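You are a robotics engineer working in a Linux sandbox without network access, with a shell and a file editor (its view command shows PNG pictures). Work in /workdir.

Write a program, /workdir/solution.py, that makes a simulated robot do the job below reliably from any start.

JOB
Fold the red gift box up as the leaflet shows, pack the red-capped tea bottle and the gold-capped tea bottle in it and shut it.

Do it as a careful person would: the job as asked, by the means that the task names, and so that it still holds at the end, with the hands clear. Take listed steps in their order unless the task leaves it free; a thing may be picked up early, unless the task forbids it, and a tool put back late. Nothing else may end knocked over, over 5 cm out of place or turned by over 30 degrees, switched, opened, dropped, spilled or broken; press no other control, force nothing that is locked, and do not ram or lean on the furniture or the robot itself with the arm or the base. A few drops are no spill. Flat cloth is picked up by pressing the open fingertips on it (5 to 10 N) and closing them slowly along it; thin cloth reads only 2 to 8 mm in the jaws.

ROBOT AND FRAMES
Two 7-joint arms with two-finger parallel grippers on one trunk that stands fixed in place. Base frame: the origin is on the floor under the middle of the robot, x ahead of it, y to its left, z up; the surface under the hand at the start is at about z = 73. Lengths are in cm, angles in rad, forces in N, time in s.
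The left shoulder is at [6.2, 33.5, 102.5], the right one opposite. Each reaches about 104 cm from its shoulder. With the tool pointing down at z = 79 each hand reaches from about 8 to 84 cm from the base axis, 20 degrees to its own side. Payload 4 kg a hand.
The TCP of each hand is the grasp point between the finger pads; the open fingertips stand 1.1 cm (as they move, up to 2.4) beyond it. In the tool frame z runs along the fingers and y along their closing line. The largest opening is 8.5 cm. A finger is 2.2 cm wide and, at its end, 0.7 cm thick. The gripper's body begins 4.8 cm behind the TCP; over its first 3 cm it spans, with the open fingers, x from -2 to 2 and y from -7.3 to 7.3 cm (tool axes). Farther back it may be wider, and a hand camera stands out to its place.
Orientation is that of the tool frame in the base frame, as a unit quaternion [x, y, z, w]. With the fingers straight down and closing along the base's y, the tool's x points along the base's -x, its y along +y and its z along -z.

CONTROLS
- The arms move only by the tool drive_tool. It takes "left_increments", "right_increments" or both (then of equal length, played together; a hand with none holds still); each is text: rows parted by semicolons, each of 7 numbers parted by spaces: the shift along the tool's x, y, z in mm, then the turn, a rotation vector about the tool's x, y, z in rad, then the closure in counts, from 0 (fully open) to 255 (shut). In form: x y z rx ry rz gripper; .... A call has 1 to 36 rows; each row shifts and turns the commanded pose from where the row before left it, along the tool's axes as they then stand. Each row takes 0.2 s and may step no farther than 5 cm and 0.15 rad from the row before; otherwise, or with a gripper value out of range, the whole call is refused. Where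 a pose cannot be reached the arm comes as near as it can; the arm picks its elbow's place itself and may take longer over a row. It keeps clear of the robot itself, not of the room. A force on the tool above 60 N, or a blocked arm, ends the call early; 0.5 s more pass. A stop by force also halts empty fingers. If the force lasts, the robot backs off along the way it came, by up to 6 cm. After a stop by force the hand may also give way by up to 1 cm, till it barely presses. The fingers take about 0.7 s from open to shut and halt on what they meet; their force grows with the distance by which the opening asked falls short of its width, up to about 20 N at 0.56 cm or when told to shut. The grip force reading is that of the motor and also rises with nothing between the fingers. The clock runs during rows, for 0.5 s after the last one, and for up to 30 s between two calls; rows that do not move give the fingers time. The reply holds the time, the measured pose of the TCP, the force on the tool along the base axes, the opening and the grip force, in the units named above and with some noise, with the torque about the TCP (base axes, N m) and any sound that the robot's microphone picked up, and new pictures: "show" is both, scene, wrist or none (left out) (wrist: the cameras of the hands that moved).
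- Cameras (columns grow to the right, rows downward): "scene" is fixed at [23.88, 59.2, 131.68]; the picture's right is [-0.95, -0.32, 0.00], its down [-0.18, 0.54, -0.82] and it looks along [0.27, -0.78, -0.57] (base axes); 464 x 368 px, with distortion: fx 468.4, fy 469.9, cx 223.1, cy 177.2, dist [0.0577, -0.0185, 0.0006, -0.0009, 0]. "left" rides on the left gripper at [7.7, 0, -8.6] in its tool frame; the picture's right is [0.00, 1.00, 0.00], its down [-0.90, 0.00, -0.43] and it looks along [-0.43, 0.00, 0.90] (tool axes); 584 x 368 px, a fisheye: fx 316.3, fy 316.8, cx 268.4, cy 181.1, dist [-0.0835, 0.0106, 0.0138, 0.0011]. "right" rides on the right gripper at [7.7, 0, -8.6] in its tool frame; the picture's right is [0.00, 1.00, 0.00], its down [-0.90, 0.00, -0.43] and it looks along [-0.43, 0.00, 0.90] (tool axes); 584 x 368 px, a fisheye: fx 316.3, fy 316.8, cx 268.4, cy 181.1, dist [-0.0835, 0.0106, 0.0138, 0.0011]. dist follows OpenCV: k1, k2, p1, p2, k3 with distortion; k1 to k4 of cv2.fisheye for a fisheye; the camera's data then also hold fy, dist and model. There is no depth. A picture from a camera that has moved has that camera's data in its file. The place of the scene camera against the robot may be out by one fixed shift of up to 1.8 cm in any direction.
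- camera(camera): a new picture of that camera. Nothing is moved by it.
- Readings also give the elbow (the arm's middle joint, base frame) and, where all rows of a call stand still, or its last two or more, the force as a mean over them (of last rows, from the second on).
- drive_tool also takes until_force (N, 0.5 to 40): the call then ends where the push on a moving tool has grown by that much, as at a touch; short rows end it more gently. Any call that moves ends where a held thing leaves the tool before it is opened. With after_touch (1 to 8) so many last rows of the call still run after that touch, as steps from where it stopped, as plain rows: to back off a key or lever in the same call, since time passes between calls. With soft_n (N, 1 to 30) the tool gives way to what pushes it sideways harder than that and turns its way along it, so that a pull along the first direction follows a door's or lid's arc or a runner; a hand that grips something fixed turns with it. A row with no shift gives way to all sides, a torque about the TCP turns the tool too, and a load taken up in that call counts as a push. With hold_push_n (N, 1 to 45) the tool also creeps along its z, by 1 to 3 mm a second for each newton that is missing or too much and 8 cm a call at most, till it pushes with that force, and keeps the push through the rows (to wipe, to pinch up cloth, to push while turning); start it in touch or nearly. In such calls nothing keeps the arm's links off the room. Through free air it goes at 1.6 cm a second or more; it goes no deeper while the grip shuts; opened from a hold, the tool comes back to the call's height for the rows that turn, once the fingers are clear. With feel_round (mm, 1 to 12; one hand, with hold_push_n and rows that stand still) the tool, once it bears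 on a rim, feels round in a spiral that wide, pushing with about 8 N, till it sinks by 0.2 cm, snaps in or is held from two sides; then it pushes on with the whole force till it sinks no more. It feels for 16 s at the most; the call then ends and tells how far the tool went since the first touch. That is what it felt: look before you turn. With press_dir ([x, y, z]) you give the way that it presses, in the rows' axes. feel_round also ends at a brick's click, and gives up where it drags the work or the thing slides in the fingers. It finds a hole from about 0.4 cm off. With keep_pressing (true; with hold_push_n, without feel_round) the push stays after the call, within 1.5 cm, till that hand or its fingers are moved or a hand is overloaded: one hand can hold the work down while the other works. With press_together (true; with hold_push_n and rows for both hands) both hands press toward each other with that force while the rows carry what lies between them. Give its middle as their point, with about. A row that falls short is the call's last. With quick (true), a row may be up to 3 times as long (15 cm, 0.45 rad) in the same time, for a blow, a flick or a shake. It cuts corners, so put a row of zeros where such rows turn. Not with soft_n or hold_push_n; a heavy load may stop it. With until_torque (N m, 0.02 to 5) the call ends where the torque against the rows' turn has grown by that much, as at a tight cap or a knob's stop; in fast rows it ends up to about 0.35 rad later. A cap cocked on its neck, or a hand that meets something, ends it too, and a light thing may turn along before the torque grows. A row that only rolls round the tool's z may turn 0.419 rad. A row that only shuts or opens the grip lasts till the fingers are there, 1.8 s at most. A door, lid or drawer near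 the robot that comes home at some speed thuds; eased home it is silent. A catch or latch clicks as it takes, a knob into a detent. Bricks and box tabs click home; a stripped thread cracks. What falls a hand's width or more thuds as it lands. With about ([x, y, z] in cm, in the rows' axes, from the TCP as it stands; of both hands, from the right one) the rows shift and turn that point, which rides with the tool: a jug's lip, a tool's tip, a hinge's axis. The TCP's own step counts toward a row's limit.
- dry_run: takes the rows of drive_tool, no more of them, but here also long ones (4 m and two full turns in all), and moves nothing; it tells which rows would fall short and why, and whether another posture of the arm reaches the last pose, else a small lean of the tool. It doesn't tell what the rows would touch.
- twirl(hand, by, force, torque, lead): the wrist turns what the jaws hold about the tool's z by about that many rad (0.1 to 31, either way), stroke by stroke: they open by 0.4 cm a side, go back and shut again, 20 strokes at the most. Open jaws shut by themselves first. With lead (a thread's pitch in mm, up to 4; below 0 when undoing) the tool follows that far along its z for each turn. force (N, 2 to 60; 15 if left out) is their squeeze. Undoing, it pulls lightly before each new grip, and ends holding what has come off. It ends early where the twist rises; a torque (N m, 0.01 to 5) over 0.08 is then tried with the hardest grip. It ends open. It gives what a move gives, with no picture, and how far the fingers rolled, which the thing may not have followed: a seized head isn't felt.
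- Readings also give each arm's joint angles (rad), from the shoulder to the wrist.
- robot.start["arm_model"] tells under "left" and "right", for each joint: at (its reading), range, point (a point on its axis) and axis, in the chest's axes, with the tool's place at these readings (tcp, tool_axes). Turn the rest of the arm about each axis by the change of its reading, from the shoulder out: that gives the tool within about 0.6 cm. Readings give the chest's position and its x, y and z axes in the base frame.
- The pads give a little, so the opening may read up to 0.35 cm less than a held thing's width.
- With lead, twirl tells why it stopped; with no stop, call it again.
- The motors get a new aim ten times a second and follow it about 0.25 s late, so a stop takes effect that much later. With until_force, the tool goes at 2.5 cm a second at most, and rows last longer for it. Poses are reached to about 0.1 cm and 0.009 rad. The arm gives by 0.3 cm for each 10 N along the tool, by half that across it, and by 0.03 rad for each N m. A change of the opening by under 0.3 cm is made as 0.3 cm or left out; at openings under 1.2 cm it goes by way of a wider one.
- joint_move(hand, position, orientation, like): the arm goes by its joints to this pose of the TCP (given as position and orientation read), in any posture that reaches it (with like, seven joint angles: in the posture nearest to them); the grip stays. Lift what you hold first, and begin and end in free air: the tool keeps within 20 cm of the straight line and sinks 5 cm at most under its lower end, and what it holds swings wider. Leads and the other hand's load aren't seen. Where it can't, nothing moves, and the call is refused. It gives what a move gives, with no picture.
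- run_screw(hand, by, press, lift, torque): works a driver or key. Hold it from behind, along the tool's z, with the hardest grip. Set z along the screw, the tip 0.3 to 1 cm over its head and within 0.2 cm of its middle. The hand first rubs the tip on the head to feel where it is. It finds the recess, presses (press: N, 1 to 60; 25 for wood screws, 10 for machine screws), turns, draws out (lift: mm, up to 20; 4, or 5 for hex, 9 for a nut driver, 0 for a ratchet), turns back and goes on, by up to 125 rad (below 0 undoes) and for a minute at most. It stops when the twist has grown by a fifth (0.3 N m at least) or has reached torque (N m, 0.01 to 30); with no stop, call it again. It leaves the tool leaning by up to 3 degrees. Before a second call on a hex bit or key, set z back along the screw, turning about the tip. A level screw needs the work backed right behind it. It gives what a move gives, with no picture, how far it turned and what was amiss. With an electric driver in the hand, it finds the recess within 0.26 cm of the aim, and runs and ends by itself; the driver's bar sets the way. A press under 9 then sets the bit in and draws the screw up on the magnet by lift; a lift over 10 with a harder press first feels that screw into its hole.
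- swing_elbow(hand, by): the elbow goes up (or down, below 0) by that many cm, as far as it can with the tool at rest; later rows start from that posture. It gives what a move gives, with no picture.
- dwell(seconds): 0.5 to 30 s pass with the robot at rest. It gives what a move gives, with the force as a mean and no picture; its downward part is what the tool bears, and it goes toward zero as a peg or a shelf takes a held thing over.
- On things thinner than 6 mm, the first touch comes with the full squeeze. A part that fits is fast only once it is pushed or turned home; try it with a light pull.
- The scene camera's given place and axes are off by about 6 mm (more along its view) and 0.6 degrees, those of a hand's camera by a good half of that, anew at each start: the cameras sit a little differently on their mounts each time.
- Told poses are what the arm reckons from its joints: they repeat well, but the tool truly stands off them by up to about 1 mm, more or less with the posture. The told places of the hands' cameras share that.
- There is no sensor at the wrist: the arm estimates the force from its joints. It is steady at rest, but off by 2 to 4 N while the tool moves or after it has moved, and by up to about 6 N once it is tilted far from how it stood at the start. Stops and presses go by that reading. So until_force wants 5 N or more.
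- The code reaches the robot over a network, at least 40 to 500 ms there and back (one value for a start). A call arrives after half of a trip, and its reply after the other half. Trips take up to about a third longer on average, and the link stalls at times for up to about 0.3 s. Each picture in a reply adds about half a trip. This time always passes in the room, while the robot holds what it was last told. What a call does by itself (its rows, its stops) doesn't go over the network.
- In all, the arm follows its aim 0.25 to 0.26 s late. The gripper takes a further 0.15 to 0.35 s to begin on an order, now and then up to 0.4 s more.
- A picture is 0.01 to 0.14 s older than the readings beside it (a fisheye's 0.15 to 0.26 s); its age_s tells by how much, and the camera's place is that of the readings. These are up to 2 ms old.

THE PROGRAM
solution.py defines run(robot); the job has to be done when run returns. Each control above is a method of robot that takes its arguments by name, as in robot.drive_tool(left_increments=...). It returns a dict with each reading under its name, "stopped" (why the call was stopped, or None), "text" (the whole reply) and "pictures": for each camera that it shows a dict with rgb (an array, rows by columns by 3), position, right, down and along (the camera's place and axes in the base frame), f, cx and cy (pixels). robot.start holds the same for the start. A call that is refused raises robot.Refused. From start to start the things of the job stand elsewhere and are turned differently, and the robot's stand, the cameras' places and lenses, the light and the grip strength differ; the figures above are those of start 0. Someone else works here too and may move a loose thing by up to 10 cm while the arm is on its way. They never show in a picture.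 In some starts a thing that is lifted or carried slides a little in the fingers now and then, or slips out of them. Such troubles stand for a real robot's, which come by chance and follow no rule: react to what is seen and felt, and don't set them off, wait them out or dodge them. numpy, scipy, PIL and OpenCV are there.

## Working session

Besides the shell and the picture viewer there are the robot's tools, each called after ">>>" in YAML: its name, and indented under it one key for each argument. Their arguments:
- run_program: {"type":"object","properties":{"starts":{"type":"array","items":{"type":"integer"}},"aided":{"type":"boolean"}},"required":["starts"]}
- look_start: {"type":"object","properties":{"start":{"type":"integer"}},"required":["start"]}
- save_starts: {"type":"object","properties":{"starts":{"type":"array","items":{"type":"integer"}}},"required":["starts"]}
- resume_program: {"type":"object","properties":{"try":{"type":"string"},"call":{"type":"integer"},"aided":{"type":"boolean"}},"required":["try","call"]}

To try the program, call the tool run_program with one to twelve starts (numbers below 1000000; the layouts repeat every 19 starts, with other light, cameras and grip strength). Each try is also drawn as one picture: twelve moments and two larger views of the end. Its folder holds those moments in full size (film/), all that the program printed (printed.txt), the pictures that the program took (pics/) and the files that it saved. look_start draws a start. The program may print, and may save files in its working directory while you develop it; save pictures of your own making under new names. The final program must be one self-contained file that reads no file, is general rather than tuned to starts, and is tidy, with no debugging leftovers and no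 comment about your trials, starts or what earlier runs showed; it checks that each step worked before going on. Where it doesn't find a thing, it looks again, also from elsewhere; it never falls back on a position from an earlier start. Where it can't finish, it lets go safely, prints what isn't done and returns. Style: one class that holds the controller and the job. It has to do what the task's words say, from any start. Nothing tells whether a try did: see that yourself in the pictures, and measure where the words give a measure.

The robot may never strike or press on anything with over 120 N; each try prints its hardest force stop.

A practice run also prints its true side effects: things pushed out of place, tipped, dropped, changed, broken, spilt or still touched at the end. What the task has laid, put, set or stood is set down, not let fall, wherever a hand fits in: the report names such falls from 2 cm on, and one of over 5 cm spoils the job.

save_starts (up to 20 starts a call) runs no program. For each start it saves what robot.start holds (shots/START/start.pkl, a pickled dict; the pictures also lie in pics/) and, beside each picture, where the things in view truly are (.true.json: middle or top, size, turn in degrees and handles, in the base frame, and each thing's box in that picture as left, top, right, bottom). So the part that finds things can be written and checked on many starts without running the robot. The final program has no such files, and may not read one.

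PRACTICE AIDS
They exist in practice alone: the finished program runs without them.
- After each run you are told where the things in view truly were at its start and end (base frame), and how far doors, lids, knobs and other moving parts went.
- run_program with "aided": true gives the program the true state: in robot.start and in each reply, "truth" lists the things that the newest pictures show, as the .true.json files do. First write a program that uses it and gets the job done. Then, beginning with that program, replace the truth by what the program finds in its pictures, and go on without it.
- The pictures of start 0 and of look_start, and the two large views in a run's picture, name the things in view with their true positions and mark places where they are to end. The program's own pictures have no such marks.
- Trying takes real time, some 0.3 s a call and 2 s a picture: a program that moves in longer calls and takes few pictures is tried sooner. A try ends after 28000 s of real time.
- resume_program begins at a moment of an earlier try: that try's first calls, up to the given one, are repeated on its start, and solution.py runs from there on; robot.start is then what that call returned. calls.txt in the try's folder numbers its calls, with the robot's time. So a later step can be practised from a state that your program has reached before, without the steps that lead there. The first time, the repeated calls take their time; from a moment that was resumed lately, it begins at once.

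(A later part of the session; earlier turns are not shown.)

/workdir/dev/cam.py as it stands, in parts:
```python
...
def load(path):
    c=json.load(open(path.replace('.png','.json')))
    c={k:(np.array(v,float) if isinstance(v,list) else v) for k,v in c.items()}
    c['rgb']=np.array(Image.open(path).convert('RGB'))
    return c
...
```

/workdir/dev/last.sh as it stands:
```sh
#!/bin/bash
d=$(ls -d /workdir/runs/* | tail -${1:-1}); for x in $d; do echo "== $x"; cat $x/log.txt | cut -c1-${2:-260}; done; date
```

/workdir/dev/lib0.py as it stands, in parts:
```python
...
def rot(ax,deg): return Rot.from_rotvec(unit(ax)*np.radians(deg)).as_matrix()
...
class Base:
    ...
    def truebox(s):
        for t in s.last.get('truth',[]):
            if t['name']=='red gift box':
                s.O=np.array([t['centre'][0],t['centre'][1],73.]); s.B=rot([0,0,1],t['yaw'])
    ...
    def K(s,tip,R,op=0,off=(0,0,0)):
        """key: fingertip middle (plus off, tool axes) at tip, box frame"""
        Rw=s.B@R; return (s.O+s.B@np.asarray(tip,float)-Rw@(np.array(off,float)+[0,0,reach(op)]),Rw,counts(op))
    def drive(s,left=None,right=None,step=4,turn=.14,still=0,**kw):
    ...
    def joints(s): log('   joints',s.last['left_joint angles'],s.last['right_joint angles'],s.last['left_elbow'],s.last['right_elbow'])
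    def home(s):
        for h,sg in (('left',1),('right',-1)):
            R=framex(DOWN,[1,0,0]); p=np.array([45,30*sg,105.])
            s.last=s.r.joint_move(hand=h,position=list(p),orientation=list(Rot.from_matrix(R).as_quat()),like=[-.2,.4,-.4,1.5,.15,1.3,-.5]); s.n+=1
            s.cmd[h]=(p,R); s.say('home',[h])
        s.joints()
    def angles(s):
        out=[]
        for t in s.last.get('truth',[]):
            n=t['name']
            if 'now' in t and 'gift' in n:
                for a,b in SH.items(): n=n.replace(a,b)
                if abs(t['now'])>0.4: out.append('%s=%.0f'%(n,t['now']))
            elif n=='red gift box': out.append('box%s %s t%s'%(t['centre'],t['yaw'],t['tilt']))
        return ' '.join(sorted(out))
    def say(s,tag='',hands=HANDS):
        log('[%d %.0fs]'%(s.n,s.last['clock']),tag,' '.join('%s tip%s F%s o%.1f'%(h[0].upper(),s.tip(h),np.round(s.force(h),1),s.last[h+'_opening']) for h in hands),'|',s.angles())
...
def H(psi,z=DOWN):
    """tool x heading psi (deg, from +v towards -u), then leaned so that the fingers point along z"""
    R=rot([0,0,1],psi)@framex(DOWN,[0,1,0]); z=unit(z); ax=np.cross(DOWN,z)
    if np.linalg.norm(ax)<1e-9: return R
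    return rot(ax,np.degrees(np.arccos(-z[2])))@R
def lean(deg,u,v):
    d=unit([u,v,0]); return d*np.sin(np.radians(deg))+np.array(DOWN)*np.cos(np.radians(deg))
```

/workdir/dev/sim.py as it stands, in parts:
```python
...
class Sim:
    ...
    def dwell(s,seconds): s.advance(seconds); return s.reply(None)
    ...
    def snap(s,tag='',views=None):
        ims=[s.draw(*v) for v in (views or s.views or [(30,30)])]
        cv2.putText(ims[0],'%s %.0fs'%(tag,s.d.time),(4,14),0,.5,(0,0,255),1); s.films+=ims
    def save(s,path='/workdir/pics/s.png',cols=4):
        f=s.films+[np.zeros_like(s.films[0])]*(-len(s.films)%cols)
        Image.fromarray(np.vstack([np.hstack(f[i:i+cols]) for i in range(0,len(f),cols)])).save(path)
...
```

>>> resume_program:
  try: "016_start13"
  call: 39
  aided: true

```text
start 13: the program ran to its end; ended at 282 s after 18 calls; force stops 0; side effects: gift box is still touched; picture: runs/017_start13/film.png
truly, at the start (base frame, cm): red gift box middle [51.6, -1.8, 73.1], turned -124.0 degrees; red-capped tea bottle middle [73.8, 23.2, 80.3], turned -74.0 degrees; red gift box inside top [51.9, -2.0, 73.3], turned -124.0 degrees; gold-capped tea bottle middle [68.3, -30.6, 80.3], turned 96.0 degrees; red bottle cap middle [73.8, 23.2, 87.2], turned -74.0 degrees; red gift box left front ear middle [50.2, 14.0, 73.1], turned to -0.0 degrees (shut 90.0, open 0.0); red gift box left wall top middle [60.9, 12.1, 73.1], turned to 0.0 degrees (shut 90.0, open 0.0); red gift box left inner wall middle [62.9, 15.1, 73.1], turned to 0.0 degrees (shut 90.0, open 0.0); red gift box left outer wall middle [58.8, 9.0, 73.1], turned to 0.0 degrees (shut 90.0, open 0.0); red gift box front wall middle [43.3, 3.8, 73.1],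 turned to 0.0 degrees (shut 90.0, open 0.0); red gift box left back ear middle [66.7, 3.0, 73.1], turned to 0.0 degrees (shut 90.0, open 0.0); red gift box back wall middle [60.0, -7.4, 73.1], turned to -0.0 degrees (shut 90.0, open 0.0); red gift box right front ear middle [36.5, -6.5, 73.1], turned to -0.0 degrees (shut 90.0, open 0.0); red tasting sign middle [47.0, 57.0, 77.4], turned -90.0 degrees; red gift box right outer wall middle [44.4, -12.6, 73.1], turned to 0.0 degrees (shut 90.0, open 0.0); ice tube middle [56.0, 56.5, 76.3], turned -90.0 degrees
truly, at the end (base frame, cm): red gift box middle [48.6, -3.7, 73.1], turned -118.0 degrees; red-capped tea bottle middle [73.8, 23.2, 80.3], turned -74.0 degrees; red gift box inside top [48.9, -3.9, 73.3], turned -118.0 degrees; gold-capped tea bottle middle [68.3, -30.6, 80.3], turned 96.0 degrees; red gift box front wall middle [42.3, -0.4, 76.4], turned to 82.6 degrees (shut 90.0, open 0.0); red gift box back wall middle [57.5, -8.4, 73.1], turned to -0.0 degrees (shut 90.0, open 0.0); red gift box right front ear middle [36.1, -11.0, 76.3], turned to -8.7 degrees (shut 90.0, open 0.0); red gift box left outer wall middle [54.7, 7.8, 73.1], turned to -0.0 degrees (shut 90.0, open 0.0); red gift box left front ear middle [47.7, 10.7, 76.3], turned to -8.7 degrees (shut 90.0, open 0.0); red gift box left back ear middle [63.1, 2.5, 73.2], turned to 0.0 degrees (shut 90.0, open 0.0); red gift box left wall top middle [56.4, 11.0, 73.1], turned to 0.0 degrees (shut 90.0, open 0.0); red gift box right outer wall middle [42.5, -15.2, 73.1], turned to -0.0 degrees (shut 90.0, open 0.0); red gift box right back ear middle [51.6, -19.2, 73.2], turned to 0.0 degrees (shut 90.0, open 0.0); red gift box left inner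 wall middle [58.1, 14.2, 73.1], turned to -0.0 degrees (shut 90.0, open 0.0); red gift box right wall top middle [40.8, -18.4, 73.1], turned to 0.0 degrees (shut 90.0, open 0.0); red gift box lid middle [66.2, -13.1, 73.1], turned to 0.0 degrees (shut 90.0, open 0.0)
truly, parts that move: red gift box left front ear turns from 90 (shut) to 0 (open) degrees: -0 at the start, -23.7 to -0 on the way, -8.7 at the end; red gift box left wall top turns from 90 (shut) to 0 (open) degrees: 0 at the start, 0 to 0 on the way, 0 at the end; red gift box left inner wall turns from 90 (shut) to 0 (open) degrees: 0 at the start, 0 to 0 on the way, -0 at the end; red gift box left outer wall turns from 90 (shut) to 0 (open) degrees: 0 at the start, 0 to 0 on the way, -0 at the end; red gift box front wall turns from 90 (shut) to 0 (open) degrees: 0 at the start, 0 to 145.7 on the way, 82.6 at the end; red gift box left back ear turns from 90 (shut) to 0 (open) degrees: 0 at the start, 0 to 0 on the way, 0 at the end; red gift box back wall turns from 90 (shut) to 0 (open) degrees: -0 at the start, -0 to -0 on the way, -0 at the end; red gift box right front ear turns from 90 (shut) to 0 (open) degrees: -0 at the start, -23.7 to -0 on the way, -8.7 at the end
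```

```bash
/workdir/dev/last.sh
```

```text
== /workdir/runs/017_start13
[2 152s] press L tip[-2.01  4.24  0.66] F[ -3.6 -14.7  36.9] o8.6 R tip[  6.26 -10.65   3.38] F[ 3.1 -1.3 -0.7] o0.0 | box[44.9, -1.3, 73.1] -124.0 t0 fwall=65
[3 154s] arc60 R tip[  6.47 -10.34   3.95] F[ 2.1 -1.  -0.2] o0.0 | box[44.9, -1.3, 73.1] -124.0 t0 fwall=65
[4 158s] arc135 R tip[ 6.44 -4.49  3.45] F[ 1.1 -2.9  4.1] o0.0 | box[45.1, -1.4, 73.1] -124.0 t0 fwall=132
[5 162s] arc60 R tip[  6.46 -10.29   3.92] F[2.1 0.2 0.1] o0.0 | box[45.1, -1.4, 73.1] -124.0 t0 fwall=71
[6 166s] arc145 R tip[ 6.48 -4.07  3.  ] F[ 2.4 -4.9  6.4] o0.0 | Lfear=-8 Rfear=-8 box[45.1, -1.5, 73.1] -124.0 t0 fwall=139
[7 169s] arc60 R tip[  6.52 -10.3    3.9 ] F[ 2.1 -1.   0.2] o0.0 | Lfear=-1 Rfear=-1 box[45.1, -1.5, 73.1] -124.0 t0 fwall=76
[8 174s] arc155 R tip[ 6.45 -3.73  2.53] F[ 4.5 -8.9 12.4] o0.0 | Lfear=-24 Rfear=-24 box[45.1, -1.5, 73.1] -124.0 t0 fwall=146
[9 177s] arc60 R tip[  6.55 -10.32   3.92] F[ 1.1 -0.1  0. ] o0.0 | Lfear=-8 Rfear=-8 box[45.1, -1.5, 73.1] -124.0 t0 fwall=81
   ! stopped in row 10 (right hand): the force on the tool changed by as much as was asked; the commanded pose now lies on the row's line, as far along as the tool got
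[10 182s] arc165 R tip[ 6.48 -3.7   2.73] F[ 4.  -2.4  5.8] o0.0 | Lfear=-18 Rfear=-18 box[45.3, -1.6, 73.1] -123.0 t0 fwall=142
[11 185s] arc70 R tip[ 6.55 -9.59  4.08] F[ 2.1 -0.5 -0.2] o0.0 | Lfear=-9 Rfear=-9 box[45.3, -1.6, 73.1] -123.0 t0 fwall=82
   ! stopped in row 10 (right hand): the force on the tool changed by as much as was asked; the commanded pose now lies on the row's line, as far along as the tool got
[12 189s] arc175 R tip[ 6.49 -3.8   2.46] F[ 2.7 -4.1  4.8] o0.0 | Lfear=-15 Rfear=-15 box[45.5, -1.8, 73.1] -123.0 t0 fwall=141
[13 192s] arc70 R tip[ 6.47 -9.43  4.2 ] F[ 2.3 -1.1 -0.5] o0.0 | Lfear=-9 Rfear=-9 box[45.9, -2.1, 73.1] -122.0 t0 fwall=83
[14 217s] held R tip[ 6.56 -2.97  0.61] F[ 1.1 -0.8  0.4] o0.0 | Lfear=-9 Rfear=-9 box[48.6, -3.7, 73.1] -118.0 t0 fwall=84
[15 221s] arc70 R tip[ 6.46 -9.48  4.16] F[ 1.8 -0.2  0.5] o0.0 | Lfear=-9 Rfear=-9 box[48.6, -3.7, 73.1] -118.0 t0 fwall=83
[15 251s] later L tip[-2.04  4.67  0.71] F[0.4 0.4 1.1] o8.5 R tip[ 6.46 -9.48  4.16] F[ 1.9 -0.3  0.6] o0.0 | Lfear=-9 Rfear=-9 box[48.6, -3.7, 73.1] -118.0 t0 fwall=83
[15 282s] later L tip[-2.04  4.67  0.71] F[0.4 0.4 1.1] o8.5 R tip[ 6.46 -9.48  4.16] F[ 1.7 -0.3  0.6] o0.0 | Lfear=-9 Rfear=-9 box[48.6, -3.7, 73.1] -118.0 t0 fwall=83
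   joints [0.511, 1.347, -0.592, 0.641, 0.497, 1.676, -0.26] [0.853, 0.67, -0.291, 1.934, 0.689, 0.717, -2.248] [42.03, 13.49, 112.09] [23.48, -13.8, 135.59]
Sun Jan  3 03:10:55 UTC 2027
```

```bash
cd /workdir; cat > dev/lay.py <<'E'
import json,numpy as np,cv2
from PIL import Image
EDGE=[20,26,29,27.5,29,29,25,30.5,25.5,31,33.5,35,25,36,27,35,24.5,29,29.5]
half=[(0,-13.35),(13.3,-13.2),(15.5,-11.6),(15.5,-6.9),(16.3,-6.75),(23.55,-6.1),(23.55,6.1),(16.3,6.75),(15.5,6.9),(15.5,11.6),(13.3,13),(8.5,13.4),(10,14.1),(12.4,16.4),(14.1,19.2),(14.1,23.8),(8.5,25.9),(7.95,31.2),(6.6,32.5),(0,32.5)]
OUT=np.array(half+[(-a,b) for a,b in half[::-1]])
def things(n):
    th={}
    for c in ['scene','left','right']:
        for t in json.load(open('/workdir/shots/%d/pics/000_%s.true.json'%(n,c)))['things']: th[t['name']]=t
    return th
if __name__=='__main__':
    ims=[]
    for n in range(19):
        th=things(n); im=np.full((230,300,3),255,np.uint8); k=2.2
        P=lambda x,y:(int(150-y*k),int(225-x*k))
        cv2.line(im,P(EDGE[n],70),P(EDGE[n],-70),(120,80,0),1); cv2.rectangle(im,P(0,30),P(16,-30),(150,150,150),-1)
        b=th['red gift box']; a=np.radians(b['yaw']); R=np.array([[np.cos(a),-np.sin(a)],[np.sin(a),np.cos(a)]])
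        cv2.fillPoly(im,[np.array([P(*p) for p in OUT@R.T+b['centre'][:2]])],(220,90,90))
        for nm,t in th.items():
            if 'gift' in nm or 'cap'==nm[-3:] or 'centre' not in t or 'size' not in t: continue
            a=np.radians(t['yaw']); R=np.array([[np.cos(a),-np.sin(a)],[np.sin(a),np.cos(a)]]); s=np.array(t['size'][:2])/2
            cv2.fillPoly(im,[np.array([P(*p) for p in (np.array([[1,1],[1,-1],[-1,-1],[-1,1]])*s)@R.T+t['centre'][:2]])],(0,160,0) if 'tea bottle' in nm else (0,0,200))
        cv2.putText(im,str(n),(3,15),0,.6,(0,0,0),1); cv2.rectangle(im,(0,0),(299,229),(0,0,0),1); ims.append(im)
        print(n,EDGE[n],b['centre'][:2],b['yaw'],th['red-capped tea bottle']['centre'][:2],th['gold-capped tea bottle']['centre'][:2],[ (k,t['centre'][:2]) for k,t in th.items() if 'leaf' in k or 'stand' in k])
    ims.append(ims[0]*0); Image.fromarray(np.vstack([np.hstack(ims[i:i+5]) for i in range(0,20,5)])).save('/workdir/pics/lay.png')
E
python3 dev/lay.py
```

```text
0 20 [31.9, -11.8] -88.0 [47.5, 17.4] [58.3, -36.6] []
1 26 [48.9, 3.2] -178.0 [57.6, 35.8] [52.3, -40.4] []
2 29 [46.3, 5.5] -88.0 [64.8, 30.3] [43.6, -25.8] []
3 27.5 [44.4, 3.2] -121.0 [58.1, 43.1] [65.6, -23.6] []
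4 29 [49.6, -1.2] -45.0 [39.3, 37.4] [48.9, -31.0] []
5 29 [44.6, -0.3] -62.0 [37.5, 29.9] [44.8, -33.6] []
6 25 [38.4, -10.1] -91.0 [50.7, 30.4] [49.0, -41.9] []
7 30.5 [44.2, 6.6] -89.0 [60.7, 25.6] [71.3, -30.5] []
8 25.5 [40.4, 4.7] -124.0 [49.7, 31.6] [38.1, -32.8] []
9 31 [42.7, 0.8] -85.0 [49.4, 37.6] [70.6, -25.3] []
10 33.5 [50.4, 1.8] -123.0 [41.1, 30.9] [62.4, -30.9] []
11 35 [49.8, -4.0] -116.0 [54.5, 37.9] [73.8, -32.0] []
12 25 [41.5, 5.2] -87.0 [52.2, 29.7] [59.8, -26.5] []
13 36 [51.6, -1.8] -124.0 [73.8, 23.2] [68.3, -30.6] []
14 27 [49.0, 5.0] 148.0 [53.8, 32.3] [36.7, -30.5] []
15 35 [49.3, -1.0] -120.0 [52.1, 32.2] [56.6, -32.2] []
16 24.5 [40.5, -5.6] -78.0 [35.8, 27.6] [52.8, -43.7] []
17 29 [42.8, -6.0] -62.0 [42.8, 32.6] [54.8, -36.3] []
18 29.5 [43.7, 0.8] -102.0 [46.2, 36.8] [38.7, -36.0] []
```

View /workdir/pics/lay.png

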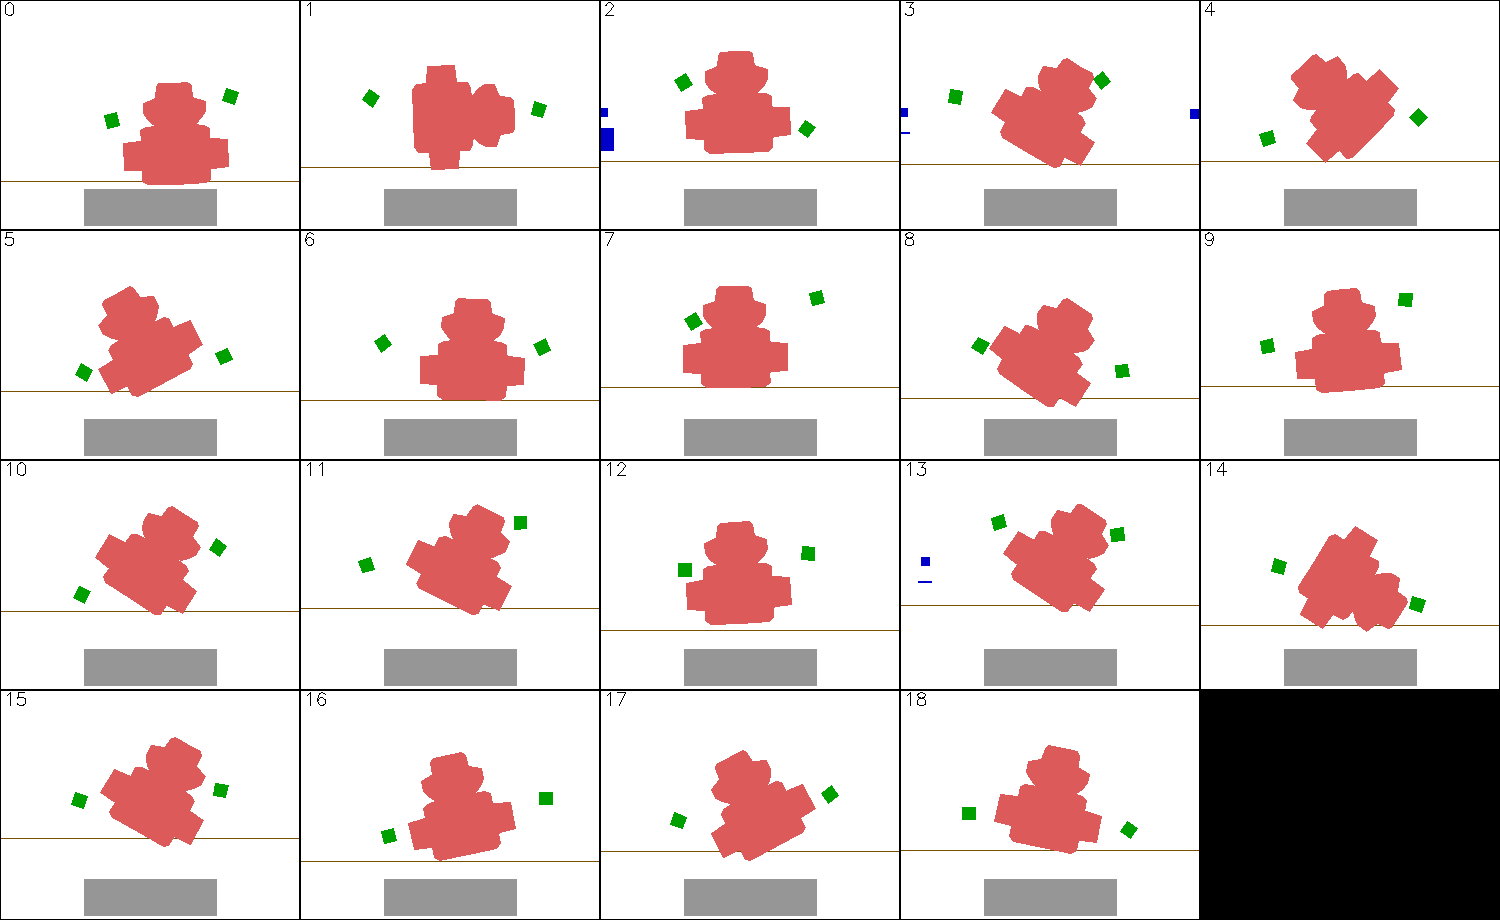

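```bash
cd /workdir; sed -i "s/out.append('%s=%.0f'%(n,t\['now'\]))/out.append(('%s=%.0f' if abs(t['now'])>10 else '%s=%.1f')%(n,t['now']))/" dev/lib0.py
cat > dev/e1.py <<'E'
def run(robot):
    b=Base(robot); b.truebox(); snap=robot.snap if type(robot).__name__=='Sim' else (lambda *a:None)
    b.home()
    Rh=H(0,lean(25,0,-1)); R=H(0,lean(0,0,1)); off=(1.1,0,0); U=5
    b.drive(left=[b.K([0,-2,20],Rh,8.5),b.K([0,-2,3],Rh,8.5)],right=[b.K([15,-15,20],R),b.K([U,-15,3],R,off=off)],still=2,show='scene')
    b.drive(left=b.K([0,-2,-.9],Rh,8.5),right=b.K([U,-15,.5],R,off=off),still=2,step=.5); b.say('press'); snap()
    def key(a,pre,dz=0):
        return b.K(np.array([U,-6.7+pre,.14+dz])+rot([1,0,0],-a)@[0,-6.65,-.14],R,off=off)
    for top in (3,6,25):
        b.drive(right=[key(0,-1.2,.3),key(0,-1,-.15)],still=2,step=.5); b.say('table',['right'])
        b.drive(right=key(0,1,-.12),still=3,step=.5); b.say('push')
        b.drive(right=[key(a,1) for a in np.linspace(0,top,4)],still=3,step=.3); b.say('lift%d'%top,['right'])
        b.drive(right=key(top,-1.5),still=3,step=1); b.say('off',['right'])
    b.joints()
E
cat > dev/t2.py <<'E'
import sys,time; sys.path.insert(0,'/workdir/dev')
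import lib0; from lib0 import *; lib0.log=print; log=print
from sim import Sim
robot=Sim(int(sys.argv[1]),mu_f=.3,mu_t=.3)
exec(open('/workdir/dev/e1.py').read()); run(robot); robot.save()
E
python3 dev/t2.py 2 2>&1 | cut -c1-200 | grep -v '^\[' | sort | uniq -c | sort -rn | head -20;  cat dev/lib0.py dev/e1.py > solution.py
```

```text
      1    joints [0.26, 1.1, -0.44, 1.3, 0.17, 1.16, -0.68] [0.61, 0.7, -0.45, 1.94, 0.51, 0.61, -1.36] [42, 24, 122] [28, -18, 135]
      1    joints [-0.3, 0.24, -0.48, 1.6, 0.11, 1.33, -0.19] [-0.3, 0.24, -0.48, 1.6, 0.11, 1.33, -0.19] [15, 37, 143] [15, -37, 143]
```

>>> run_program:
  starts: [2]
  aided: true

```text
start 2: the program ran to its end; ended at 46 s after 16 calls; force stops 0; side effects: gift box is still touched; picture: runs/018_start2/film.png
truly, at the start (base frame, cm): red gift box middle [46.3, 5.5, 73.1], turned -88.0 degrees; red-capped tea bottle middle [64.8, 30.3, 80.3], turned 122.0 degrees; red gift box inside top [46.7, 5.5, 73.3], turned -88.0 degrees; gold-capped tea bottle middle [43.6, -25.8, 80.3], turned -37.0 degrees; gold bottle cap middle [43.6, -25.8, 87.2], turned -37.0 degrees; red tasting sign middle [42.0, 67.0, 77.4], turned -90.0 degrees; tap button middle [36.5, 68.7, 74.8], turned -90.0 degrees; tap collar middle [36.8, 75.0, 74.5], turned -90.0 degrees; drying board middle [39.0, 75.5, 74.2], turned -90.0 degrees; ice tube middle [51.0, 66.5, 76.3], turned -90.0 degrees; tap plunger middle [36.8, 86.5, 76.7], turned -90.0 degrees; red gift box right inner wall middle [46.9, -14.9, 73.1], turned to 0.0 degrees (shut 90.0, open 0.0); red gift box right wall top middle [46.8, -11.2, 73.1], turned to 0.0 degrees (shut 90.0, open 0.0); red gift box right outer wall middle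 [46.6, -7.5, 73.1], turned to 0.0 degrees (shut 90.0, open 0.0); red gift box right back ear middle [56.5, -6.6, 73.1], turned to 0.0 degrees (shut 90.0, open 0.0); ice tube cap middle [59.5, 66.5, 73.8], turned -90.0 degrees
truly, at the end (base frame, cm): red gift box middle [46.7, 5.4, 73.1], turned -88.0 degrees; red-capped tea bottle middle [64.8, 30.3, 80.3], turned 122.0 degrees; red gift box inside top [47.1, 5.4, 73.3], turned -88.0 degrees; gold-capped tea bottle middle [43.6, -25.8, 80.3], turned -37.0 degrees; red gift box front wall middle [36.7, 5.0, 73.2], turned to 0.0 degrees (shut 90.0, open 0.0); red gift box right front ear middle [37.3, -7.3, 73.2], turned to 0.0 degrees (shut 90.0, open 0.0); red gift box back wall middle [56.8, 5.8, 73.2], turned to 0.0 degrees (shut 90.0, open 0.0); red gift box right outer wall middle [47.3, -7.6, 73.2], turned to 0.0 degrees (shut 90.0, open 0.0); red gift box left outer wall middle [46.2, 18.4, 73.2], turned to 0.1 degrees (shut 90.0, open 0.0); red gift box left front ear middle [36.3, 17.3, 73.2], turned to 0.1 degrees (shut 90.0, open 0.0); red gift box right wall top middle [47.4, -11.3, 73.2], turned to -0.0 degrees (shut 90.0, open 0.0); red gift box left wall top middle [46.0, 22.1, 73.2], turned to 0.0 degrees (shut 90.0, open 0.0); red gift box right back ear middle [57.2, -6.5, 73.2], turned to 0.0 degrees (shut 90.0, open 0.0); red gift box left back ear middle [56.1, 18.1, 73.2], turned to 0.0 degrees (shut 90.0, open 0.0); red gift box right inner wall middle [47.6, -14.9, 73.2], turned to -0.0 degrees (shut 90.0, open 0.0); red gift box left inner wall middle [45.8, 25.7, 73.2], turned to 0.0 degrees (shut 90.0, open 0.0)
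truly, parts that move: red gift box right inner wall turns from 90 (shut) to 0 (open) degrees: 0 at the start, 0 to 0 on the way, -0 at the end; red gift box right wall top turns from 90 (shut) to 0 (open) degrees: 0 at the start, 0 to 0 on the way, -0 at the end; red gift box right outer wall turns from 90 (shut) to 0 (open) degrees: 0 at the start, 0 to 0 on the way, 0 at the end; red gift box right back ear turns from 90 (shut) to 0 (open) degrees: 0 at the start, 0 to 0 on the way, 0 at the end; red gift box right front ear turns from 90 (shut) to 0 (open) degrees: -0 at the start, -0 to -0 on the way, 0 at the end; red gift box left inner wall turns from 90 (shut) to 0 (open) degrees: 0 at the start, 0 to 0 on the way, 0 at the end; red gift box right lid wing turns from 90 (shut) to 0 (open) degrees: 0 at the start, 0 to 0 on the way, 0 at the end; red gift box left wall top turns from 90 (shut) to 0 (open) degrees: 0 at the start, 0 to 0 on the way, 0 at the end
```

```bash
/workdir/dev/last.sh
```

```text
== /workdir/runs/018_start2
[1 7s] home L tip[-24.56  -0.49  30.92] F[-0.4  1.9 -1.2] o8.5 | box[46.3, 5.5, 73.1] -88.0 t0
[2 16s] home R tip[35.44 -2.56 30.9 ] F[-0.6  0.8 -0.8] o8.5 | box[46.3, 5.5, 73.1] -88.0 t0
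   joints [-0.436, 0.265, -0.663, 1.599, 0.171, 1.333, -0.25] [-0.396, 0.255, -0.604, 1.6, 0.147, 1.328, -0.225] [15.41, 38.1, 143.21] [15.21, -37.59, 143.31]
[4 22s] press L tip[ 0.07 -1.96  0.67] F[-4.5 -6.3 34.1] o8.6 R tip[  5.01 -16.14   0.49] F[0.5 0.9 1.6] o0.0 | box[46.3, 5.5, 73.1] -88.0 t0
[5 23s] table R tip[  4.95 -15.44  -0.05] F[0.3 0.5 0.8] o0.0 | box[46.3, 5.5, 73.1] -88.0 t0
[6 25s] push L tip[ 0.18 -1.66  0.65] F[-1.2 -2.1 29. ] o8.7 R tip[  5.05 -14.16  -0.02] F[  1.6 -13.7   5. ] o0.0 | box[46.6, 5.4, 73.1] -88.0 t0
[7 27s] lift3 R tip[  5.07 -14.07   0.21] F[ 1.3 -9.8 -2.7] o0.0 | box[46.7, 5.4, 73.1] -88.0 t0 fwall=1.8
[8 29s] off R tip[  5.04 -15.95   0.44] F[ 0.5 -0.2 -0.8] o0.0 | box[46.7, 5.4, 73.1] -88.0 t0 fwall=1.1
[9 31s] table R tip[  5.   -15.42  -0.02] F[ 0.4 -1.9  3. ] o0.0 | box[46.7, 5.4, 73.1] -88.0 t0 fwall=1.1
[10 33s] push L tip[ 0.2  -1.57  0.64] F[-0.7 -1.9 29. ] o8.7 R tip[  4.97 -14.07  -0.04] F[  0.6 -11.    1.2] o0.0 | box[46.7, 5.4, 73.1] -88.0 t0 fwall=1.0
[11 35s] lift6 R tip[  4.97 -14.03   0.63] F[-0.9 -8.6 -2.8] o0.0 | box[46.7, 5.4, 73.1] -88.0 t0 fwall=6.6
[12 37s] off R tip[  4.99 -15.93   0.77] F[ 0.7  0.5 -1.6] o0.0 | box[46.7, 5.4, 73.1] -88.0 t0
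[13 38s] table R tip[  5.02 -15.42  -0.04] F[ 2.3 -0.4  2. ] o0.0 | box[46.7, 5.4, 73.1] -88.0 t0
[14 40s] push L tip[ 0.2  -1.56  0.64] F[-0.7 -1.8 28.8] o8.7 R tip[  5.05 -14.05  -0.01] F[  0.3 -11.8   1.1] o0.0 | box[46.7, 5.4, 73.1] -88.0 t0
[15 44s] lift25 R tip[  5.01 -12.88   2.95] F[ 1.2 -1.4 -2. ] o0.0 | box[46.7, 5.4, 73.1] -88.0 t0
[16 46s] off R tip[  5.02 -15.4    2.93] F[ 0.3  0.5 -0.7] o0.0 | box[46.7, 5.4, 73.1] -88.0 t0
   joints [0.232, 1.096, -0.513, 1.292, 0.236, 1.199, -0.735] [0.569, 0.712, -0.508, 1.946, 0.571, 0.625, -1.408] [42.41, 25.0, 122.0] [29.3, -18.79, 134.52]
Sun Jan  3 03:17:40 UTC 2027
```

```bash
cd /workdir; cat > dev/e1.py <<'E'
def run(robot):
    b=Base(robot); b.O=np.array([46.3,5.5,73]); b.B=rot([0,0,1],-88)
    R=H(0,lean(0,0,1)); off=(1.1,0,0); U=5
    def key(a,pre,dz=0):
        return b.K(np.array([U,-6.7+pre,.14+dz])+rot([1,0,0],-a)@[0,-6.65,-.14],R,off=off)
    b.drive(right=key(0,1.3,-.12),still=3,step=.5); b.say('push')
    for a in (4,8,12,16,20,25,30):
        b.drive(right=key(a,1.3),still=2,step=.3); b.say('lift%d'%a,['right'])
    for v in (-11,-10,-9,-8,-7,-6):
        b.drive(right=b.K([U,v,3.4],R,off=off),still=2,step=.5); b.say('v%d'%v,['right'])
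    b.drive(right=b.K([U,-14,3.4],R,off=off),still=2,step=1); b.say('off')
    b.joints()
E
cat dev/lib0.py dev/e1.py > solution.py
```

```text
(no output)
```

>>> resume_program:
  try: "018_start2"
  call: 9
  aided: true

```text
start 2: the program ran to its end; ended at 54 s after 15 calls; force stops 0; side effects: gift box is still touched; picture: runs/019_start2/film.png
truly, at the start (base frame, cm): red gift box middle [46.3, 5.5, 73.1], turned -88.0 degrees; red-capped tea bottle middle [64.8, 30.3, 80.3], turned 122.0 degrees; red gift box inside top [46.7, 5.5, 73.3], turned -88.0 degrees; gold-capped tea bottle middle [43.6, -25.8, 80.3], turned -37.0 degrees; gold bottle cap middle [43.6, -25.8, 87.2], turned -37.0 degrees; red tasting sign middle [42.0, 67.0, 77.4], turned -90.0 degrees; tap button middle [36.5, 68.7, 74.8], turned -90.0 degrees; tap collar middle [36.8, 75.0, 74.5], turned -90.0 degrees; drying board middle [39.0, 75.5, 74.2], turned -90.0 degrees; ice tube middle [51.0, 66.5, 76.3], turned -90.0 degrees; tap plunger middle [36.8, 86.5, 76.7], turned -90.0 degrees; red gift box right inner wall middle [46.9, -14.9, 73.1], turned to 0.0 degrees (shut 90.0, open 0.0); red gift box right wall top middle [46.8, -11.2, 73.1], turned to 0.0 degrees (shut 90.0, open 0.0); red gift box right outer wall middle [46.6, -7.5, 73.1], turned to 0.0 degrees (shut 90.0, open 0.0); red gift box right back ear middle [56.5, -6.6, 73.1], turned to 0.0 degrees (shut 90.0, open 0.0); ice tube cap middle [59.5, 66.5, 73.8], turned -90.0 degrees
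truly, at the end (base frame, cm): red gift box middle [48.0, 5.7, 73.1], turned -84.0 degrees; red-capped tea bottle middle [64.8, 30.3, 80.3], turned 122.0 degrees; red gift box inside top [48.4, 5.7, 73.3], turned -84.0 degrees; gold-capped tea bottle middle [43.6, -25.8, 80.3], turned -37.0 degrees; red gift box front wall middle [38.7, 4.6, 75.2], turned to 38.0 degrees (shut 90.0, open 0.0); red gift box right front ear middle [40.2, -7.6, 75.1], turned to 0.0 degrees (shut 90.0, open 0.0); red gift box back wall middle [58.0, 6.8, 73.2], turned to 0.0 degrees (shut 90.0, open 0.0); red gift box left outer wall middle [46.6, 18.6, 73.2], turned to 0.1 degrees (shut 90.0, open 0.0); red gift box right outer wall middle [49.4, -7.3, 73.2], turned to 0.1 degrees (shut 90.0, open 0.0); red gift box left front ear middle [37.5, 16.9, 75.1], turned to 0.1 degrees (shut 90.0, open 0.0); red gift box left wall top middle [46.2, 22.2, 73.2], turned to 0.0 degrees (shut 90.0, open 0.0); red gift box right wall top middle [49.8, -10.9, 73.2], turned to -0.0 degrees (shut 90.0, open 0.0); red gift box left back ear middle [56.5, 19.0, 73.2], turned to 0.0 degrees (shut 90.0, open 0.0); red gift box right back ear middle [59.2, -5.5, 73.2], turned to 0.0 degrees (shut 90.0, open 0.0); red gift box left inner wall middle [45.8, 25.9, 73.2], turned to 0.0 degrees (shut 90.0, open 0.0); red gift box right inner wall middle [50.2, -14.5, 73.2], turned to -0.0 degrees (shut 90.0, open 0.0)
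truly, parts that move: red gift box right inner wall turns from 90 (shut) to 0 (open) degrees: 0 at the start, 0 to 0 on the way, -0 at the end; red gift box right wall top turns from 90 (shut) to 0 (open) degrees: 0 at the start, 0 to 0 on the way, -0 at the end; red gift box right outer wall turns from 90 (shut) to 0 (open) degrees: 0 at the start, 0 to 0.1 on the way, 0.1 at the end; red gift box right back ear turns from 90 (shut) to 0 (open) degrees: 0 at the start, 0 to 0 on the way, 0 at the end; red gift box right front ear turns from 90 (shut) to 0 (open) degrees: -0 at the start, -0 to -0 on the way, 0 at the end; red gift box left inner wall turns from 90 (shut) to 0 (open) degrees: 0 at the start, 0 to 0 on the way, 0 at the end; red gift box right lid wing turns from 90 (shut) to 0 (open) degrees: 0 at the start, 0 to 0 on the way, 0 at the end; red gift box left wall top turns from 90 (shut) to 0 (open) degrees: 0 at the start, 0 to 0 on the way, 0 at the end
```

```bash
/workdir/dev/last.sh
```

```text
== /workdir/runs/019_start2
[1 33s] push L tip[ 0.22 -1.58  0.64] F[-0.6 -1.7 28.8] o8.7 R tip[  5.   -14.05  -0.03] F[  0.5 -16.6   6.8] o0.0 | box[46.7, 5.4, 73.1] -88.0 t0 fwall=1.0
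[2 34s] lift4 R tip[  5.11 -13.81   0.16] F[  0.  -11.4  -2.4] o0.0 | box[46.9, 5.4, 73.1] -87.0 t0 fwall=2.4
[3 36s] lift8 R tip[  5.09 -13.79   0.59] F[  1.7 -10.5  -3.3] o0.0 | box[46.9, 5.4, 73.1] -87.0 t0 fwall=6.0
[4 37s] lift12 R tip[  5.09 -13.73   1.  ] F[  1.6 -11.2  -4.5] o0.0 | box[46.9, 5.4, 73.1] -87.0 t0 fwall=9.5
[5 39s] lift16 R tip[  5.11 -13.61   1.52] F[  1.2 -11.8  -4.4] o0.0 | box[46.9, 5.4, 73.1] -87.0 t0 fwall=14
[6 40s] lift20 R tip[  5.1  -13.48   1.98] F[  1.1 -12.7  -3.7] o0.0 | box[46.9, 5.4, 73.1] -87.0 t0 fwall=18
[7 42s] lift25 R tip[  5.08 -13.3    2.5 ] F[  0.5 -12.8  -2.1] o0.0 | box[46.9, 5.4, 73.1] -87.0 t0 fwall=23
[8 43s] lift30 R tip[  5.11 -13.04   3.1 ] F[  1.4 -12.1  -1.8] o0.0 | box[46.9, 5.4, 73.1] -87.0 t0 fwall=28
[9 44s] v-11 R tip[  5.11 -12.95   3.24] F[  1.7 -14.6  -0.5] o0.0 | box[46.9, 5.4, 73.1] -87.0 t0 fwall=30
[10 46s] v-10 R tip[  5.17 -12.28   3.37] F[  5.2 -21.    5.5] o0.0 | box[47.3, 5.5, 73.1] -86.0 t0 fwall=32
[11 47s] v-9 R tip[  5.29 -11.56   3.48] F[  7.3 -25.8   9.6] o0.0 | box[47.8, 5.6, 73.1] -84.0 t0 fwall=34
[12 48s] v-8 R tip[ 4.98 -9.36  3.35] F[ 0.9 -6.6  2.8] o0.0 | box[48.0, 5.7, 73.1] -84.0 t0 fwall=58
[13 50s] v-7 R tip[ 5.   -8.27  3.3 ] F[-0.5 -6.5  0.9] o0.0 | box[48.0, 5.7, 73.1] -84.0 t0 fwall=69
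[14 51s] v-6 R tip[ 5.   -7.23  3.33] F[ 0.  -5.4  0.1] o0.0 | box[48.0, 5.7, 73.1] -84.0 t0 fwall=79
[15 54s] off L tip[ 0.03 -0.84  0.55] F[-2.5  8.  23.8] o8.8 R tip[  5.02 -15.06   3.37] F[ 0.1  0.9 -1.7] o0.0 | box[48.0, 5.7, 73.1] -84.0 t0 fwall=38
   joints [0.223, 1.096, -0.511, 1.29, 0.239, 1.187, -0.731] [0.567, 0.707, -0.504, 1.93, 0.552, 0.646, -1.389] [42.5, 25.29, 122.0] [29.2, -18.99, 134.72]
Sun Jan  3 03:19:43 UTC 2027
```

```bash
cd /workdir; cat > dev/e1.py <<'E'
def run(robot):
    b=Base(robot); b.truebox(); snap=robot.snap if type(robot).__name__=='Sim' else (lambda *a:None)
    b.home()
    Rh=H(0,lean(25,0,-1)); R=H(0); off=(1.1,0,0); U=5
    b.drive(left=[b.K([0,1.5,20],Rh,8.5),b.K([0,1.5,3],Rh,8.5)],right=[b.K([15,-15,22],R),b.K([U,-15,3],R,off=off)],still=2,show='scene')
    b.drive(left=b.K([0,1.5,-.9],Rh,8.5),right=b.K([U,-15,.5],R,off=off),still=2,step=.5); b.say('press'); snap()
    def key(a,pre,dz=0,r=6.65):
        return b.K(np.array([U,-6.7+pre,.14+dz])+rot([1,0,0],-a)@[0,-r,-.14],R,off=off)
    b.drive(right=[key(0,-1.2,.3),key(0,-1,-.15),key(0,1,-.12)],still=2,step=.5)
    b.drive(right=key(3.5,1),still=2,step=.3); b.say('lift',['right'])
    b.drive(right=key(3.5,-1),still=2,step=1); b.say('off',['right'])
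    b.drive(right=[key(0,-1,-.15),key(0,1.3,-.12)],still=2,step=.5); b.say('push',['right'])
    b.drive(right=[key(a,1.3) for a in np.linspace(0,55,12)],still=2,step=.4); b.say('55',['right']); snap()
    b.drive(right=[key(a,.6,r=5.5) for a in np.linspace(70,135,6)],still=2,step=.6); b.say('135',['right']); snap()
    def back(tag): b.drive(right=[key(a,.6,r=5.5) for a in (110,80,45)],still=2,step=1.5); b.say(tag,['right'])
    back('rest')
    for a in (70,80,90,110):
        b.drive(right=key(a,.6,r=5.5),still=3,step=1); b.say('re%d'%a,['right'])
    for t in (5,15,30,30):
        b.drive(right=[key(a,.6,r=5.5) for a in (80,110,135)],still=0,step=1); b.last=robot.dwell(seconds=t); b.say('held%d'%t,['right']); back('rest')
E
python3 dev/t2.py 2 2>&1 | cut -c1-200 | grep -v '^\[' | sort | uniq -c | sort -rn | head -20;  cat dev/lib0.py dev/e1.py > solution.py
```

```text
      1    joints [-0.3, 0.24, -0.48, 1.6, 0.11, 1.33, -0.19] [-0.3, 0.24, -0.48, 1.6, 0.11, 1.33, -0.19] [15, 37, 143] [15, -37, 143]
```

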